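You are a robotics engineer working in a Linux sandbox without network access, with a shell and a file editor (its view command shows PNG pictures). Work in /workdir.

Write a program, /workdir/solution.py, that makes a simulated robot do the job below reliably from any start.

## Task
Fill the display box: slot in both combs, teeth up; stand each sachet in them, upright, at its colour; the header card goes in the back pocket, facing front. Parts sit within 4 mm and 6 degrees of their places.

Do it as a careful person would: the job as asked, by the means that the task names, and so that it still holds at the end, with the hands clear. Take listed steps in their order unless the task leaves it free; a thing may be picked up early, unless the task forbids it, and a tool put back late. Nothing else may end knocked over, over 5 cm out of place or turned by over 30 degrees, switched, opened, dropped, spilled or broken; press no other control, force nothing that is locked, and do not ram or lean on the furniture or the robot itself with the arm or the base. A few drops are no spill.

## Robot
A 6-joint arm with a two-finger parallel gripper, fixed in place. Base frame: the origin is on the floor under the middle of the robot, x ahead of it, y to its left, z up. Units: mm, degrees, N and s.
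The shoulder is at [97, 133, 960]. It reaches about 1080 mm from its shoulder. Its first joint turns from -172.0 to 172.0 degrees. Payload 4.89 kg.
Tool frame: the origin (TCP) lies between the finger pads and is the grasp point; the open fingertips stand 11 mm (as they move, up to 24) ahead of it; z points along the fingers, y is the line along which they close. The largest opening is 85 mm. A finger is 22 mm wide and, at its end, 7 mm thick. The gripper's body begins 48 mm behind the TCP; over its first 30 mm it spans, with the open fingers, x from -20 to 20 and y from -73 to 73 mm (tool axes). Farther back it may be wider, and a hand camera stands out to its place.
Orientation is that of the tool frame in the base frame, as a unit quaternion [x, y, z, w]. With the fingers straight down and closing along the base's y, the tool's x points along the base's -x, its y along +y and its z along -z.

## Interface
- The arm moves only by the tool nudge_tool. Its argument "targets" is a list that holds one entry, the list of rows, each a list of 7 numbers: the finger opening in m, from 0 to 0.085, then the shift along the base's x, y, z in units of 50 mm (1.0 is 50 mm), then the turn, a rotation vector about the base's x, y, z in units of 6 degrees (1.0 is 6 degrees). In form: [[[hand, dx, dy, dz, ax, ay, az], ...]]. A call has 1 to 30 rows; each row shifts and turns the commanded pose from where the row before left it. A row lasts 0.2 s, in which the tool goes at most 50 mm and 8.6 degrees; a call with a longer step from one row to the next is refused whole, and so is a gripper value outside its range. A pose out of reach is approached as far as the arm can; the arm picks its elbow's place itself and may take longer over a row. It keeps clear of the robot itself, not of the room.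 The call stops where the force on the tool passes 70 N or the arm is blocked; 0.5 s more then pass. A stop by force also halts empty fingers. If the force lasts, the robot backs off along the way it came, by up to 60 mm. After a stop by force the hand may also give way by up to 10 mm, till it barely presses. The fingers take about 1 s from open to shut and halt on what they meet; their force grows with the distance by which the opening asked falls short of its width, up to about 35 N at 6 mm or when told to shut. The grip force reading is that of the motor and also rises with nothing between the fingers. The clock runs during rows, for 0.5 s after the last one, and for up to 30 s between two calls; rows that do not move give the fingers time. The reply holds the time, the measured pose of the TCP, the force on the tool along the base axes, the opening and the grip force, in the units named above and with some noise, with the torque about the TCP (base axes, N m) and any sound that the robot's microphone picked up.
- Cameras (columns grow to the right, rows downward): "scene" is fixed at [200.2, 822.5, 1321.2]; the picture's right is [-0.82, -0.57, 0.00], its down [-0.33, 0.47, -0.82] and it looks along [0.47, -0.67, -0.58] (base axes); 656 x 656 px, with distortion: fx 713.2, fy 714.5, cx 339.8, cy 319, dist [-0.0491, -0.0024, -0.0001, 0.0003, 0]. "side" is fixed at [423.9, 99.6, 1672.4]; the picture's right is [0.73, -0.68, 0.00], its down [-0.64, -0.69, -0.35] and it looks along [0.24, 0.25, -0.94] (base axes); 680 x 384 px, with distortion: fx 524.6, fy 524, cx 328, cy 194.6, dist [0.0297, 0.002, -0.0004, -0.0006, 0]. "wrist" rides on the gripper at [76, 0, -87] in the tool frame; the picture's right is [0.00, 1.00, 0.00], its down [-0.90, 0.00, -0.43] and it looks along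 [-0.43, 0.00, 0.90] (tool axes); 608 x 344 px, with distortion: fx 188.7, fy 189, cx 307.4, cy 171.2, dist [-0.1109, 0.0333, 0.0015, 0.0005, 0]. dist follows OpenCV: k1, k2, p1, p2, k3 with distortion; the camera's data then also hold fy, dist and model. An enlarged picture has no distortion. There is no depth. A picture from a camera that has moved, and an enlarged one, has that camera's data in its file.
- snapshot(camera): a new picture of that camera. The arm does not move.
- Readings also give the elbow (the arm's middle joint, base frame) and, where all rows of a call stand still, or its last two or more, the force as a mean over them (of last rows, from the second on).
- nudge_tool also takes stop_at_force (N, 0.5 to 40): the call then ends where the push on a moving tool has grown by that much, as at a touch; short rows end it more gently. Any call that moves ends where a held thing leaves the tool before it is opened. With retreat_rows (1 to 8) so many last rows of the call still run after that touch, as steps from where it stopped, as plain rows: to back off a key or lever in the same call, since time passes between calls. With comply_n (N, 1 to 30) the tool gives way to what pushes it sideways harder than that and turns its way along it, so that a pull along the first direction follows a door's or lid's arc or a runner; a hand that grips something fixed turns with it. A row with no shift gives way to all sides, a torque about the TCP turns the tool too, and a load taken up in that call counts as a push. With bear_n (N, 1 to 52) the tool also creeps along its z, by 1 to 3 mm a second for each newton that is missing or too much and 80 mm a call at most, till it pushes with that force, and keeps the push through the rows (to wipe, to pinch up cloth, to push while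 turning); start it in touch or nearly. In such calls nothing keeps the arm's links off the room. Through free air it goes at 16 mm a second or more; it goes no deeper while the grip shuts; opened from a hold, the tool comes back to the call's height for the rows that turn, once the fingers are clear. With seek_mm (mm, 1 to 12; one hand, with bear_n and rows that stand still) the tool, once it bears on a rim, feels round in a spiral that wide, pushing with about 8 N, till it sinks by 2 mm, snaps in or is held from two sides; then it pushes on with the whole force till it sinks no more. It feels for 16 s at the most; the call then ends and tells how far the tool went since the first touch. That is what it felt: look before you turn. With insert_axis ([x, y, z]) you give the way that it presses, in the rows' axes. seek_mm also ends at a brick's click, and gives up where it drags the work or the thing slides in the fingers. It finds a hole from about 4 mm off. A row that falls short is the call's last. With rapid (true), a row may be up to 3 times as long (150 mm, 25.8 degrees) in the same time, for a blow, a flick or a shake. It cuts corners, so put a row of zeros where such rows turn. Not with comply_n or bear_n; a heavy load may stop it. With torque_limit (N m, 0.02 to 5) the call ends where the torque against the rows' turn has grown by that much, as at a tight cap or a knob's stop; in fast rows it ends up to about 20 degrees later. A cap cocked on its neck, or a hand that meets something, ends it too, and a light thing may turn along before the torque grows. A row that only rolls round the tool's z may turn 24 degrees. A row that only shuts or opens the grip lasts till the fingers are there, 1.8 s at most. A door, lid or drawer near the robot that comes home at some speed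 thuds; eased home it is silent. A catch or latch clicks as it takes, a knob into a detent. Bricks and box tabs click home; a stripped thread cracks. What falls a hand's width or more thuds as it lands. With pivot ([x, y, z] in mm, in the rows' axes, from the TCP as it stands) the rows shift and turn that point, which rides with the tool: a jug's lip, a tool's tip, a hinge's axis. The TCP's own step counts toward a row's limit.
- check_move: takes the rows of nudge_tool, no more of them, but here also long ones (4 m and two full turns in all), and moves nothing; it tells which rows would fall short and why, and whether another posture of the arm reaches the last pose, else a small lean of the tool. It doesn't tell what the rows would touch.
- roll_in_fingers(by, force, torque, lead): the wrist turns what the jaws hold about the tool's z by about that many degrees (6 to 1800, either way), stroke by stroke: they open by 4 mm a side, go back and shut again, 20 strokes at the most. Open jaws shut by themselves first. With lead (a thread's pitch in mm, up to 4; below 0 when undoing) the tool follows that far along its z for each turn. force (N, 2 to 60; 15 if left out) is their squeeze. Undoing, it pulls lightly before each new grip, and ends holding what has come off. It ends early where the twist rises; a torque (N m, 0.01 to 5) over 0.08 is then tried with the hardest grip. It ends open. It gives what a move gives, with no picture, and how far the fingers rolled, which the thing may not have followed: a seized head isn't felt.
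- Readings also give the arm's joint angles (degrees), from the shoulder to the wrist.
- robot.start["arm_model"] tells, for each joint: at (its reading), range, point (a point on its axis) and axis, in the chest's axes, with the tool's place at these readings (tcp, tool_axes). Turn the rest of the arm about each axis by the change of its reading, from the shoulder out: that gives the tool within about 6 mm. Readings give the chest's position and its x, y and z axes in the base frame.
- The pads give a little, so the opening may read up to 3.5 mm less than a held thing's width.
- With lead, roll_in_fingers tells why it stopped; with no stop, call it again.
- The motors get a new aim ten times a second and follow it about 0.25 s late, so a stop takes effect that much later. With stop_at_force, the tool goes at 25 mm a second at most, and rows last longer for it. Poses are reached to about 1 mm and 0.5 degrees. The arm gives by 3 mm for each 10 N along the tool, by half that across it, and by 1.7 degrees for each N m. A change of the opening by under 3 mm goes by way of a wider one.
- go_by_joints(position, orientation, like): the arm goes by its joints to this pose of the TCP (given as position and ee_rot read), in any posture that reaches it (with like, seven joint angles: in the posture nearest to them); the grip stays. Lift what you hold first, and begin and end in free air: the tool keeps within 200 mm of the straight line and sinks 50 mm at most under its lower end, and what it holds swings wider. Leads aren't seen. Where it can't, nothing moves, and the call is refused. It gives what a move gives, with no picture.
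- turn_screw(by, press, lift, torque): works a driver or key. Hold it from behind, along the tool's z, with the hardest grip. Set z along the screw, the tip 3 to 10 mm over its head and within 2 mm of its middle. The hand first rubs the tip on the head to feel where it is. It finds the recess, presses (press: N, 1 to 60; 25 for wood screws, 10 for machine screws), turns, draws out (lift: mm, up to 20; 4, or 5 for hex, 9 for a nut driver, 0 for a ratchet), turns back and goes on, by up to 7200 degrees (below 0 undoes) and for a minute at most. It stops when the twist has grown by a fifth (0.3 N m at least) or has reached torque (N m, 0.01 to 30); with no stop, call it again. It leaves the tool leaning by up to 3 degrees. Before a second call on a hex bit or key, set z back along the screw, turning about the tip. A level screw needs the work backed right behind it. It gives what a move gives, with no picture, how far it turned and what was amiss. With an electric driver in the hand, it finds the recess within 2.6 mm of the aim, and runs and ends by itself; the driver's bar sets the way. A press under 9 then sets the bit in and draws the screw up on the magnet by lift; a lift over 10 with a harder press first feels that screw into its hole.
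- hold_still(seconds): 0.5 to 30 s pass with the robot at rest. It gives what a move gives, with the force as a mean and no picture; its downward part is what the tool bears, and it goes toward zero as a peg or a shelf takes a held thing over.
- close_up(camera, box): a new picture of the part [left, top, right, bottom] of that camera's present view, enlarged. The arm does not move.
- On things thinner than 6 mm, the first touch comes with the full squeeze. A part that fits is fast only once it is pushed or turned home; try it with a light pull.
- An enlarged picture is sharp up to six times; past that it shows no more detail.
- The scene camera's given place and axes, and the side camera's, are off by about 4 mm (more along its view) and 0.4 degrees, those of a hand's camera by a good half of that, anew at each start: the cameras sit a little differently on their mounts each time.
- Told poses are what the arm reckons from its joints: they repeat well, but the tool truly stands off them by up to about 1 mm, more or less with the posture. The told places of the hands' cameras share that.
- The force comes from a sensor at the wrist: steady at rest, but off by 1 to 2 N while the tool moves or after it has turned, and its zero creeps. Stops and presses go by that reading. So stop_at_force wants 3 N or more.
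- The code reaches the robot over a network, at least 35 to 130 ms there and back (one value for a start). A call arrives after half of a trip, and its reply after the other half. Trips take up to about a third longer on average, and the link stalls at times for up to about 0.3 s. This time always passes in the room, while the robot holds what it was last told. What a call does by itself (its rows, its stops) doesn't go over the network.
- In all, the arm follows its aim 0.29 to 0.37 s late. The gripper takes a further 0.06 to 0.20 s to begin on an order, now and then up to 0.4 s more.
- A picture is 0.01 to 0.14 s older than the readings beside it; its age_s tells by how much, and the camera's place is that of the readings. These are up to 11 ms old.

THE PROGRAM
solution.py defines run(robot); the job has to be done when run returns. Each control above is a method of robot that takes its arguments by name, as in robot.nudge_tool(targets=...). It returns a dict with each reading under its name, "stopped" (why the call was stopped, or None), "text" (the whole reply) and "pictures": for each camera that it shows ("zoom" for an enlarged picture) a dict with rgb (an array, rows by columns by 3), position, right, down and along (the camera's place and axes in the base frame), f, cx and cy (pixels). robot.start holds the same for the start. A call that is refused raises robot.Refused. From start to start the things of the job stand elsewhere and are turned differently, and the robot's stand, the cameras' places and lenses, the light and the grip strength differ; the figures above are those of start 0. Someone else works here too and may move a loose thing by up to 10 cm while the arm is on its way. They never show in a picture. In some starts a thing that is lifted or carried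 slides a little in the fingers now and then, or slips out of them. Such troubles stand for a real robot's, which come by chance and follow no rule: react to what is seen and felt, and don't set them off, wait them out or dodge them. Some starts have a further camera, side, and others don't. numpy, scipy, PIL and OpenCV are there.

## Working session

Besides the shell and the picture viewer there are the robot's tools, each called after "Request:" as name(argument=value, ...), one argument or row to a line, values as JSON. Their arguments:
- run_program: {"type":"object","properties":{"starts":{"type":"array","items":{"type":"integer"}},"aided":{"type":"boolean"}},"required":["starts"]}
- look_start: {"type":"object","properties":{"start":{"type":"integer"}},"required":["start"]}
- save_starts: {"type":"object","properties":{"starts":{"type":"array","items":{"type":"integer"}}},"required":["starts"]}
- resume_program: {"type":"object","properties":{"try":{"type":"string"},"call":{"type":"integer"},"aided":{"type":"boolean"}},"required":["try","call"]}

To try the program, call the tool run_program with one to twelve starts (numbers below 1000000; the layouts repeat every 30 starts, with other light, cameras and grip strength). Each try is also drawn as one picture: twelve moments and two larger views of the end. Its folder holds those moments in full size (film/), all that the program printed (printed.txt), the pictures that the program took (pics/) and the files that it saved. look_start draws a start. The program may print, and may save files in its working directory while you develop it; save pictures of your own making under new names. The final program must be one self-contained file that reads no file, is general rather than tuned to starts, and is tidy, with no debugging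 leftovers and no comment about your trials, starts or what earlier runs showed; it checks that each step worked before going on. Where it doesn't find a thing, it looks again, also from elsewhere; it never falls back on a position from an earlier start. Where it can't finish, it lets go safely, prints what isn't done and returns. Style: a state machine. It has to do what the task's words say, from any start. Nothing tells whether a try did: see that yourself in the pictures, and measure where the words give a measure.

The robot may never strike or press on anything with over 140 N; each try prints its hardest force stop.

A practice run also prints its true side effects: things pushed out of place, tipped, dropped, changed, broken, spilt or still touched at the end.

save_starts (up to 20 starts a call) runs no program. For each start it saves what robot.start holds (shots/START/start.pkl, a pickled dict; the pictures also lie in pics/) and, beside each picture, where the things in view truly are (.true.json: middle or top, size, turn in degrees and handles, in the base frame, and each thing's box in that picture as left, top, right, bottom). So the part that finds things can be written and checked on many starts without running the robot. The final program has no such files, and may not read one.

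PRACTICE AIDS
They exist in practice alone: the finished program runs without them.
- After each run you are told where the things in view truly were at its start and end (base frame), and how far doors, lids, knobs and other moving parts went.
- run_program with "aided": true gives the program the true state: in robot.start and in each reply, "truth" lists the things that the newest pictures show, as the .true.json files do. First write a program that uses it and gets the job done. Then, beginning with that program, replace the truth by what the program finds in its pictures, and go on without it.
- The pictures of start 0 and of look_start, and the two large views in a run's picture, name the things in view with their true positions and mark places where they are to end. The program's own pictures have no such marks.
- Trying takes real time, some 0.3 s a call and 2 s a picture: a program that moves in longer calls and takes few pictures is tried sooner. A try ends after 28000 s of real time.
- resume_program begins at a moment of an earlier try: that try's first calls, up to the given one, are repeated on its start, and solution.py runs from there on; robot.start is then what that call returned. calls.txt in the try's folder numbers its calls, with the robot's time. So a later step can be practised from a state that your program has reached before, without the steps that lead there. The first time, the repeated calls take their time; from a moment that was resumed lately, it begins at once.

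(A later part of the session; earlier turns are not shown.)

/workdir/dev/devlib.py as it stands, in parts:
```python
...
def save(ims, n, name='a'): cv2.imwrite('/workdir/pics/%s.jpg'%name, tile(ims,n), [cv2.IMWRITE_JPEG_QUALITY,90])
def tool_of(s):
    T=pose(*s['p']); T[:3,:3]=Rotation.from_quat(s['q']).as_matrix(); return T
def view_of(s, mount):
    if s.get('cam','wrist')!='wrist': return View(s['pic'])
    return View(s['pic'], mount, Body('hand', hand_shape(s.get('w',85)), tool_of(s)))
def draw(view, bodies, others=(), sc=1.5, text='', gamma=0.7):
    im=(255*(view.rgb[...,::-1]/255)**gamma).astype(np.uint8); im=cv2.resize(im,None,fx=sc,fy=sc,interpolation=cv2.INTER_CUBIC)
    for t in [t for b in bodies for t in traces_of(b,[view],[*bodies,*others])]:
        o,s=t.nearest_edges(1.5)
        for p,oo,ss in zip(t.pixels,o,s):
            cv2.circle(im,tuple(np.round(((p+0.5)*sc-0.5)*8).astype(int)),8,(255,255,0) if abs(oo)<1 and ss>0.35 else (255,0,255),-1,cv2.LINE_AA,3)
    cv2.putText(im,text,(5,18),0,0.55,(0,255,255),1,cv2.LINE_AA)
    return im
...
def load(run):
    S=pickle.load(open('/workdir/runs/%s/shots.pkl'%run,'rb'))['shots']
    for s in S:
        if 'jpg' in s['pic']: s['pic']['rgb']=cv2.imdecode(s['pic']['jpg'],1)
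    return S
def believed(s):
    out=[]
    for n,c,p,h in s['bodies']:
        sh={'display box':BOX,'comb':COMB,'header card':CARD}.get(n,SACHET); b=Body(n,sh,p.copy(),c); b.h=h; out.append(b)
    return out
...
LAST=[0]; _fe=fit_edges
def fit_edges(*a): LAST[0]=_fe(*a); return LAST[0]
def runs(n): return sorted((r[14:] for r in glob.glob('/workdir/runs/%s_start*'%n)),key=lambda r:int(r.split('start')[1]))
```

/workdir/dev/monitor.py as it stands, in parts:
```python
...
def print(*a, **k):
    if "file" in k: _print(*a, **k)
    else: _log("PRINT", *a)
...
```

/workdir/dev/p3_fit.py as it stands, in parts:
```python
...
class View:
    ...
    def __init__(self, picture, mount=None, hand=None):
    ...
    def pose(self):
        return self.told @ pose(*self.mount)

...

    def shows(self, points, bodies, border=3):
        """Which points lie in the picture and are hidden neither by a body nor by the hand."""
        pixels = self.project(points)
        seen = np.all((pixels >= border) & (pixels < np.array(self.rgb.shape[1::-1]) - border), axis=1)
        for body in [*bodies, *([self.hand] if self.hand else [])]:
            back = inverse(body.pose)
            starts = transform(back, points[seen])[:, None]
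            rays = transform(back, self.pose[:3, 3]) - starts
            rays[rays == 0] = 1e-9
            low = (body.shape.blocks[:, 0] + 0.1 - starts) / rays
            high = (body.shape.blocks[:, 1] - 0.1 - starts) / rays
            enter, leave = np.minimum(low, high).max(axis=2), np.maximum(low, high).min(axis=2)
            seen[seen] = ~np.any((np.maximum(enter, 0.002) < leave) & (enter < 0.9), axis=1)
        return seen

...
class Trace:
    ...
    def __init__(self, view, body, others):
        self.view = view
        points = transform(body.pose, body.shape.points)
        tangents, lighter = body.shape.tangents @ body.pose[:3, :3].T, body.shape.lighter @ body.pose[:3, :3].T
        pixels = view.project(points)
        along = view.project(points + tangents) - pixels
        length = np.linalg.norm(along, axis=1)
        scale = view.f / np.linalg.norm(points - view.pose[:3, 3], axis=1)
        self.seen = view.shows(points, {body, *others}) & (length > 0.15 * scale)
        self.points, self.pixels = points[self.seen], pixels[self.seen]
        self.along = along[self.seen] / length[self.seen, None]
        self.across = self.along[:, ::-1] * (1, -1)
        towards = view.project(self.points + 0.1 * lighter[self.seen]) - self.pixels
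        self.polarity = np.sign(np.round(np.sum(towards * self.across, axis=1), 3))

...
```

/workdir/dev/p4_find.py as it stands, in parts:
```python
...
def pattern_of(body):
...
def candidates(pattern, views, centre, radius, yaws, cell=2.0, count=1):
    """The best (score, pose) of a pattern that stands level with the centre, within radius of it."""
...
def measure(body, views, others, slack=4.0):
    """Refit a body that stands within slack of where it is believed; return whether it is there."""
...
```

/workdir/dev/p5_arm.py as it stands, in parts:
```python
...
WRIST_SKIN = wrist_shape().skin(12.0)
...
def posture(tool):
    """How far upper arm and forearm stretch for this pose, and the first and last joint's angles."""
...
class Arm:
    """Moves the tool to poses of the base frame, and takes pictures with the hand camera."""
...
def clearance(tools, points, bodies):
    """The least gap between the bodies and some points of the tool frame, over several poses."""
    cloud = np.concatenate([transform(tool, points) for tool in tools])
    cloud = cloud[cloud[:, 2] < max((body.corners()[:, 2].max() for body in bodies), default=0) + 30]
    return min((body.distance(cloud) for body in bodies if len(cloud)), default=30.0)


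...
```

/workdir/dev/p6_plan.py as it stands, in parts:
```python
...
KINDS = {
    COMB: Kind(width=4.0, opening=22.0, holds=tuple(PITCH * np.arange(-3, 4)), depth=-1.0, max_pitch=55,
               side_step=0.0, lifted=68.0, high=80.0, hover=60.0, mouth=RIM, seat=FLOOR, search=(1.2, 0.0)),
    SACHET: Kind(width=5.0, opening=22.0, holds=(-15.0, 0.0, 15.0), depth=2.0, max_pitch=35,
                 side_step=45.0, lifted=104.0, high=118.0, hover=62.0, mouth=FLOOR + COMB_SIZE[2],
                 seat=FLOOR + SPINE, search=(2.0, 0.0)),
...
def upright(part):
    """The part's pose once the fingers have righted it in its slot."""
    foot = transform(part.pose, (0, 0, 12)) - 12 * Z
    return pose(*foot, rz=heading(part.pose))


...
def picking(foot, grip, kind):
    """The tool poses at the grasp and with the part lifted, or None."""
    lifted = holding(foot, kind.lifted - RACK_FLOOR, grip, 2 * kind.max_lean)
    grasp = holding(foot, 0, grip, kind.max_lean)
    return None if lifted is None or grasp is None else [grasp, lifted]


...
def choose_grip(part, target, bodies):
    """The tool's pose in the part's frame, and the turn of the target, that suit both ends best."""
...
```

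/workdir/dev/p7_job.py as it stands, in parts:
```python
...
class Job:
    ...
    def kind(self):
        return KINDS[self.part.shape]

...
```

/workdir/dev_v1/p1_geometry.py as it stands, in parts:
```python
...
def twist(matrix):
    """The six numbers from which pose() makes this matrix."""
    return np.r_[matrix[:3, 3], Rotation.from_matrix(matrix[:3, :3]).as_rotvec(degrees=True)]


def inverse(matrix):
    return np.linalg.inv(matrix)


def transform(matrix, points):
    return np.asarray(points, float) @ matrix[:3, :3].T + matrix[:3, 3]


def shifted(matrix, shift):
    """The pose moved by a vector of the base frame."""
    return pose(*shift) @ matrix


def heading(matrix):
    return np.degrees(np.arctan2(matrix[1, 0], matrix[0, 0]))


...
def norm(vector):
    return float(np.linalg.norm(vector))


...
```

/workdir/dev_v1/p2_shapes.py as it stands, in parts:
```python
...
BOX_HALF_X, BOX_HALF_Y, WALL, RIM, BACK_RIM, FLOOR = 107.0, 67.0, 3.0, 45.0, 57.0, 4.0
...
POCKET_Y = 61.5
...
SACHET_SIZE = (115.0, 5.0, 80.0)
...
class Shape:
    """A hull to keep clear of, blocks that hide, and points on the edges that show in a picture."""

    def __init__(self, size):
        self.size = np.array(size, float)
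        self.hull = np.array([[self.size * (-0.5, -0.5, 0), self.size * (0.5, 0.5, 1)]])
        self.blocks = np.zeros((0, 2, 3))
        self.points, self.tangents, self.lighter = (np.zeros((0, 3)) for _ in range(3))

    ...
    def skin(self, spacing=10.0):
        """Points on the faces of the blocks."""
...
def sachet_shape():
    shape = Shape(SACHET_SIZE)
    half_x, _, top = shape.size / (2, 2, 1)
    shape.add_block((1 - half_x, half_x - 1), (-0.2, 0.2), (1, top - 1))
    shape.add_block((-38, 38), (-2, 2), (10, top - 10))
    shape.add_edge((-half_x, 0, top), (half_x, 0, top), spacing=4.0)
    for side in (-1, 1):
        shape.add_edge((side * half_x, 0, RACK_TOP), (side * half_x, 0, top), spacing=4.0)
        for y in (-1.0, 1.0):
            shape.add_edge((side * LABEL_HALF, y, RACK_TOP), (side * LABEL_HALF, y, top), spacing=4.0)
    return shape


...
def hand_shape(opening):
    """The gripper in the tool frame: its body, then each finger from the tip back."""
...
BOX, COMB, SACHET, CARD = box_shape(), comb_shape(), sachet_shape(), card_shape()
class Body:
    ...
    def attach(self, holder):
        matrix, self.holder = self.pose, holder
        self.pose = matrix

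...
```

```bash
cd /workdir/dev && cat > t19.py <<'E'
from devlib import *
rows=[]
for run in runs('013'):
    S=load(run)
    for k,s in enumerate(S):
        if s['cam']!='wrist' or not s['tag'].startswith(('carry','check','inspect','insert')) : continue
        B=believed(s)
        if not B or sum(b.h=='box' for b in B)<7: continue
        v=view_of(s,s['mount']); box=B[0]
        measure(box,[v],B); rows.append((LAST[0],run,k,s['tag'],v,B))
rows.sort(key=lambda r:r[0])
print([(round(r[0],2),r[1][9:],r[2],r[3][:8]) for r in rows[:25]])
pick=[r for r in rows if r[3].startswith('carry')][:2]+[r for r in rows if r[3].startswith('insp')][:1]+[r for r in rows if r[3].startswith('check')][:1]
save([draw(r[4],[r[5][0]],r[5],sc=1.4,text='%.2f %s %d %s'%r[:4]) for r in pick],2)
E
python3 t19.py
```

```text
[(0.06, '18', 53, 'check he'), (0.06, '23', 53, 'check he'), (0.08, '13', 75, 'check he'), (0.11, '10', 61, 'check he'), (0.18, '23', 59, 'inspect '), (0.23, '24', 53, 'check he'), (0.45, '10', 62, 'check he'), (0.47, '23', 54, 'check he'), (0.47, '23', 56, 'inspect '), (0.49, '24', 54, 'inspect '), (0.5, '24', 55, 'inspect '), (0.51, '23', 55, 'inspect '), (0.51, '21', 54, 'inspect '), (0.54, '21', 53, 'check he'), (0.55, '24', 48, 'check re'), (0.57, '23', 45, 'check re'), (0.57, '20', 53, 'check he'), (0.58, '17', 50, 'carry re'), (0.6, '19', 54, 'inspect '), (0.6, '10', 56, 'check re'), (0.62, '23', 57, 'inspect '), (0.62, '13', 76, 'check he'), (0.64, '21', 55, 'inspect '), (0.64, '10', 49, 'carry re'), (0.64, '10', 52, 'carry re')]
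```

View /workdir/pics/a.jpg

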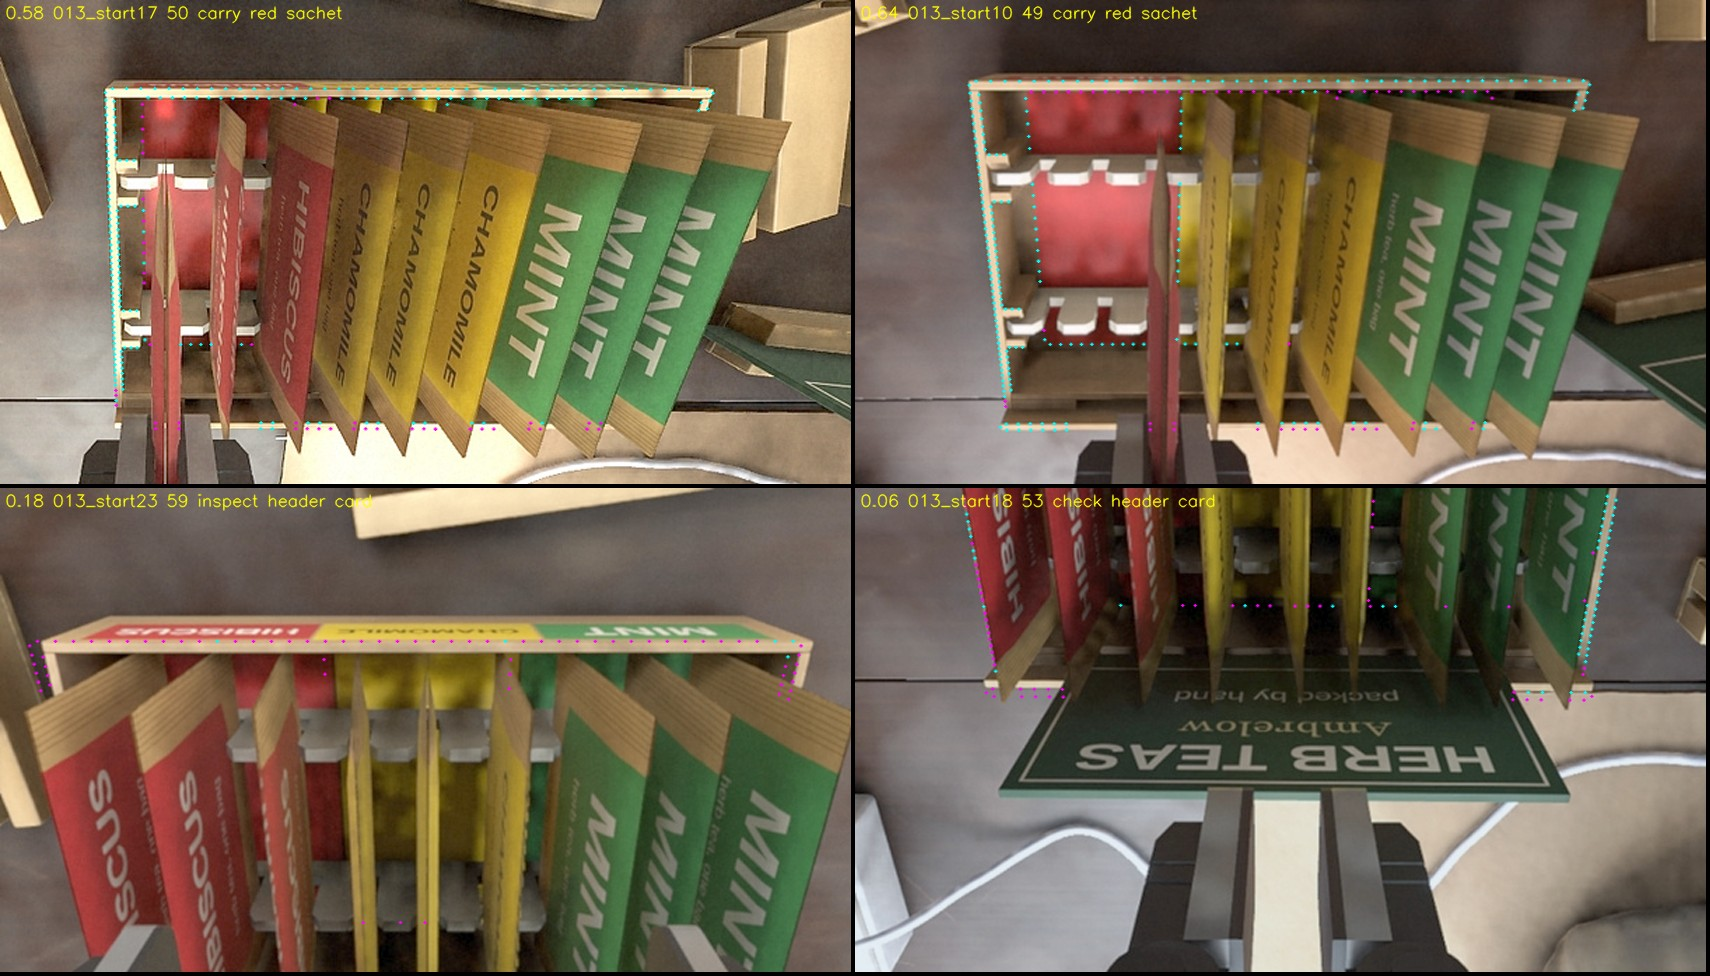

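```bash
cd /workdir/dev && python3 - <<'E'
import re
def sub(f,a,b,n=1):
    s=open(f).read(); assert s.count(a)>=1,(f,a); open(f,'w').write(s.replace(a,b) if n==0 else s.replace(a,b,n))
sub('p2_shapes.py','''    def __init__(self, size):
        self.size = np.array(size, float)
''','''    def __init__(self, size, play=0.0):
        self.size = np.array(size, float)
        self.play = play            # how far it may lean out of its believed place
''')
sub('p2_shapes.py','shape = Shape(SACHET_SIZE)','shape = Shape(SACHET_SIZE, play=2.5)')
sub('p3_fit.py','''    def shows(self, points, bodies, border=3):
        """Which points lie in the picture and are hidden neither by a body nor by the hand."""''','''    def shows(self, points, bodies, own=None, border=3):
        """Which points of the body own lie in the picture, hidden neither by a body nor by the hand."""''')
sub('p3_fit.py','''            low = (body.shape.blocks[:, 0] + 0.1 - starts) / rays
            high = (body.shape.blocks[:, 1] - 0.1 - starts) / rays
''','''            margin = (0.0 if body is own else body.shape.play) - 0.1
            low = (body.shape.blocks[:, 0] - margin - starts) / rays
            high = (body.shape.blocks[:, 1] + margin - starts) / rays
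''')
sub('p3_fit.py','view.shows(points, {body, *others})','view.shows(points, {body, *others}, body)')
E
cat > t20.py <<'E'
from devlib import *
rng=np.random.default_rng(0)
data=[]
for run in runs('013'):
    S=load(run)
    for k,s in enumerate(S):
        if s['cam']!='wrist' or not s['tag'].startswith(('carry','insert')) : continue
        if sum(b[3]=='box' for b in s['bodies'])<int(sys.argv[1]): continue
        data.append((run,k,s))
for play in (0,2.5,4):
    SACHET.play=play; good=[]; bad=[]; rng=np.random.default_rng(0)
    for run,k,s in data:
        v=view_of(s,s['mount']); B=believed(s); box=B[0]
        for b in B:
            if b.h=='box': b.attach(box)
        p0=box.pose.copy(); measure(box,[v],B); good.append(LAST[0]); p1=box.pose.copy()
        for trial in range(2):
            a=rng.uniform(0,6.3) if trial else rng.integers(4)*np.pi/2; d=rng.choice([5,6,8,12,20,31,64])
            box.pose=p1@pose(d*np.cos(a),d*np.sin(a),rz=rng.normal()*d/10*trial)
            fit_edges(box,[v],B,[(4,4,0,0,0,2.1)],np.array([4,4,1,0,0,2.1])/8)
            e=twist(inverse(p1)@box.pose)
            if norm(e[:2])>1.5: bad.append((round(LAST[0],2),run[9:],k,np.round(e[:2]).tolist()))
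    print(play,len(good),np.sort(good)[:8],sorted(bad)[::-1][:6])
E
python3 t20.py 6
```

```text
0 84 [0.58 0.64 0.64 0.66 0.66 0.67 0.67 0.68] [(0.58, '19', 52, [-61.0, -0.0]), (0.56, '18', 51, [-63.0, 0.0]), (0.52, '13', 73, [-8.0, -0.0]), (0.5, '22', 54, [-64.0, 0.0]), (0.5, '21', 52, [-6.0, 0.0]), (0.47, '19', 41, [-64.0, -0.0])]
2.5 84 [0.72 0.74 0.74 0.75 0.77 0.77 0.78 0.79] [(0.58, '19', 52, [-61.0, -0.0]), (0.58, '13', 73, [-8.0, 0.0]), (0.57, '15', 50, [0.0, -8.0]), (0.56, '18', 51, [-63.0, 0.0]), (0.52, '19', 41, [-64.0, 0.0]), (0.51, '21', 52, [-6.0, 0.0])]
4 84 [0.71 0.79 0.81 0.82 0.82 0.83 0.83 0.85] [(0.68, '15', 50, [0.0, -8.0]), (0.65, '21', 52, [-6.0, 0.0]), (0.64, '20', 52, [5.0, 0.0]), (0.6, '13', 73, [-8.0, 0.0]), (0.58, '19', 52, [-61.0, -0.0]), (0.57, '21', 47, [0.0, -4.0])]
```

```bash
cd /workdir/dev && cat > t21.py <<'E'
from devlib import *
S=load('013_start13'); s=S[50]; B=believed(s); card=[b for b in B if b.shape is CARD][0]
v=[view_of(S[k],s['mount']) for k in (49,50)]; print(measure(card,v,B))
box=B[0]; grip,turn=choose_grip(card,box.pose@pose(0,POCKET_Y,FLOOR),B); kind=KINDS[CARD]
tools=picking(upright(card),grip,kind)
goal=shifted(tools[0], (kind.depth + 40) * tools[0][:3, :3] @ grip[2, :3]); start=tool_of(s)
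pts=np.concatenate([WRIST_SKIN, hand_shape(50).skin(12.0)])
print(posture(start),posture(tools[0]),posture(tools[1]),posture(goal),clearance([start],pts,B),clearance([goal],pts,B),start[:3,3],goal[:3,3])
E
python3 t21.py
```

```text
True
(759.4415203727011, np.float64(48.04595380149538), np.float64(-87.46619840454551)) (805.8935644492315, np.float64(47.952921702255374), np.float64(-88.96379213881299)) (804.7758376292786, np.float64(47.960130506167395), np.float64(-88.95465755528663)) (811.5168093439238, np.float64(47.9533055971289), np.float64(-88.96329098478355)) 40.91500516693961 25.992885062336835 [640.8 611.4 908.7] [680.6  654.43 897.27]
```

```bash
cd /workdir/dev && cat > t22.py <<'E'
from devlib import *
rng=np.random.default_rng(0)
def full_pattern(box,parts):
    pat=pattern_of(box)
    for p in parts:
        if p.shape is not COMB:
            pat+=[(c,w/9,np.round(transform(p.local,pts),1)) for c,w,pts in pattern_of(p)]
    return pat
for run in runs('013'):
    S=load(run); ks=[k for k,s in enumerate(S) if s['tag'].startswith('inspect') and s['cam']=='wrist'][:2]
    out=[]
    for k in ks:
        s=S[k]; v=view_of(s,s['mount']); B=believed(s); box=B[0]; parts=[b for b in B if b.h=='box']
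        for b in parts: b.attach(box); b.local=pose(*np.round(twist(b.local)/(1e-3,1e-3,2,90,90,90))*(1e-3,1e-3,2,90,90,90))
        t=[t for t in s['truth'] if t['name']=='display box'][0]; T=pose(*t['centre'][:2],box.pose[2,3],rz=t['yaw'])
        for pat in (pattern_of(box),full_pattern(box,parts)):
            a=rng.uniform(0,6.3); p=T@pose(90*np.cos(a),90*np.sin(a),rz=rng.uniform(-30,30)); t0=time.time()
            C=candidates(pat,[v],p[:3,3],160,heading(p)+np.arange(-60,61,3),3.0,4); res='--'
            for i,(sc,m) in enumerate(C):
                box.pose=m; e0=twist(inverse(T)@m)
                measure(box,[v],B,14.0)
                if LAST[0]>0.62: res='%d:%.2f %s->%s'%(i,LAST[0],np.round(e0[[0,1,5]]).astype(int),np.round(twist(inverse(T)@box.pose)[[0,1,5]]).astype(int)); break
            out.append(res)
    print(run[9:],' | '.join(out),'%.1fs'%(time.time()-t0))
E
python3 t22.py
```

```text
10 0:0.87 [-1 10  4]->[0 0 0] | 0:0.87 [0 0 1]->[0 0 0] | 2:0.83 [-2 15 -8]->[ 0  1 -1] | 0:0.84 [ 0  1 -1]->[0 1 0] 0.4s
13 -- | 0:0.73 [ 2  0 -3]->[0 0 0] | 2:0.75 [ 4 -8 -4]->[0 0 0] | 1:0.78 [ 3  3 -1]->[0 0 0] 0.6s
15 0:0.90 [-3 13  5]->[-1  0  1] | 0:0.90 [-2  3  1]->[-1  0  1] | 0:0.93 [1 1 1]->[-2  0  0] | 0:0.93 [-2  1 -3]->[-2  0  0] 0.4s
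16 2:0.74 [-3 13  5]->[0 1 0] | 0:0.75 [-1  2 -1]->[0 1 0] | 0:0.86 [  0 -10  -3]->[0 0 0] | 0:0.86 [ 0 -2 -1]->[0 0 0] 0.4s
17 0:0.94 [-2  2  1]->[0 0 0] | 0:0.93 [-4  2  1]->[0 0 0] | 3:0.86 [-1 -5  2]->[0 0 0] | 0:0.86 [-2  3  0]->[0 0 0] 0.3s
18 0:0.78 [0 7 4]->[1 0 0] | 0:0.78 [-2 -4 -1]->[ 1  0 -1] | 0:0.97 [ 0 -1  2]->[1 0 0] | 0:0.97 [ 0 -4  1]->[1 0 0] 0.4s
19 -- | 0:0.73 [-3  1 -1]->[0 0 0] | -- | 0:0.68 [-1  2  0]->[0 1 0] 0.4s
20 1:0.92 [-5 -6  0]->[0 0 0] | 0:0.93 [-1  4  0]->[0 0 0] | 3:0.78 [ 1 -6  0]->[0 0 0] | 0:0.78 [-2 -1 -1]->[0 0 0] 0.4s
21 -- | 0:0.77 [-1  2  3]->[0 0 0] | 2:0.81 [ 0 -1 -3]->[0 0 0] | 0:0.81 [ 0  0 -1]->[0 0 0] 0.5s
22 0:0.94 [-1  9  3]->[0 0 0] | 0:0.94 [-1  4  2]->[0 0 0] | -- | 0:0.97 [-1  1 -2]->[0 1 0] 0.4s
23 -- | -- | 0:0.70 [-2 13 -7]->[ 0 -1  0] | 0:0.72 [-2  0 -1]->[ 0 -1  0] 0.4s
24 0:0.84 [-1 14 -1]->[0 0 0] | 0:0.84 [-1 -1 -2]->[0 0 0] | 1:0.82 [ 1 14 -2]->[0 0 0] | 0:0.82 [-2 -1 -3]->[0 0 0] 0.4s
```

```bash
cd /workdir && ls runs/013_start10 runs/013_start10/film; python3 - <<'E'
import cv2,numpy as np
ims=[cv2.resize(cv2.imread(f'/workdir/shots/{s}/pics/000_scene.png'),(500,500)) for s in (0,7,16)]
cv2.imwrite('/workdir/pics/a.jpg',np.hstack(ims))
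E
```

```text
runs/013_start10:
calls.txt
film
film.png
log.txt
pics
printed.txt
shots.pkl
solution.py

runs/013_start10/film:
00_0s.png
01_29s.png
02_58s.png
03_84s.png
04_107s.png
05_135s.png
06_168s.png
07_216s.png
08_272s.png
09_340s.png
10_428s.png
11_497s.png
```

View /workdir/pics/a.jpg

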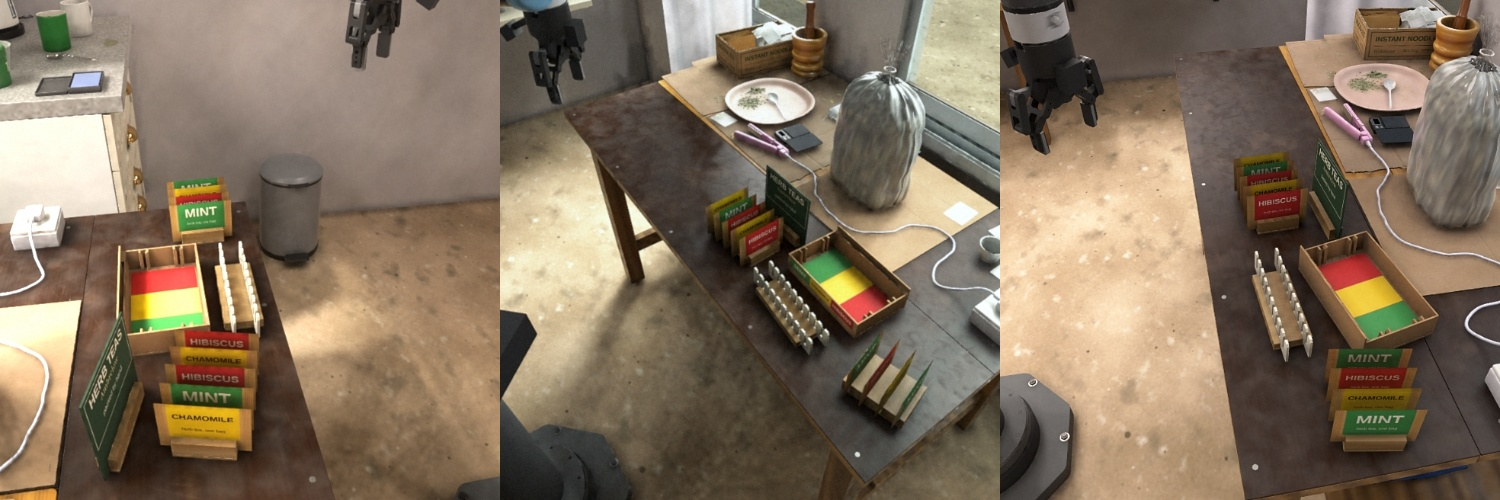

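```bash
cd /workdir/dev && cp -r /workdir/dev /workdir/dev_v2 && cat > p7_job.py <<'E'
# ---------------------------------------------------------------- the job

TABLE_HEIGHTS = np.arange(660.0, 781.0, 20.0)
SURVEY_SPOTS = ((-260, -60), (-140, -210), (140, -210), (260, -90),
                (-380, -170), (-200, 20), (0, -120), (360, -190))
SURVEY_STANCES = ((90, 280), (55, 250), (125, 300))
MAX_ATTEMPTS, MAX_MISHAPS = 6, 30
TOUCH_FORCE, FIRST_LIFT, SAFE_HEIGHT = 4.0, 30.0, 200.0
EMPTY_WIDTH, SEAM_WIDTH, SEAM_SLIDE, MAX_SLIDE = 0.8, 4.3, 20.0, 8.0
SEARCH_STEPS = (0, 0, 1, -1, 2, -2)
SHIFT_LIMIT, ANGLE_LIMIT = 4.0 + 1.5, 6.0 + 2.0     # what the task allows, and the scatter of a measurement


class Job:
    """The state machine. Each state is a method that returns the next state."""

    def __init__(self, robot):
        self.robot, self.arm = robot, Arm(robot)
        self.box, self.places = None, []
        self.waiting, self.filled = [], {}      # the parts in the racks, and the part in each place
        self.attempts, self.mishaps = Counter(), 0
        self.stances = itertools.cycle(SURVEY_STANCES)
        self.move = None                        # the transfer that is under way

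    def run(self):
        state = self.find_box
        while state:
            try:
                state = state()
            except (Mishap, self.robot.Refused) as mishap:
                print(f"{state.__name__}: {mishap}")
                self.mishaps += 1
                if self.mishaps < MAX_MISHAPS:
                    state = self.recover
                else:
                    state = self.give_up if self.mishaps < MAX_MISHAPS + 3 else self.report
E
python3 - <<'E'
E
echo
```

```text
(no output)
```

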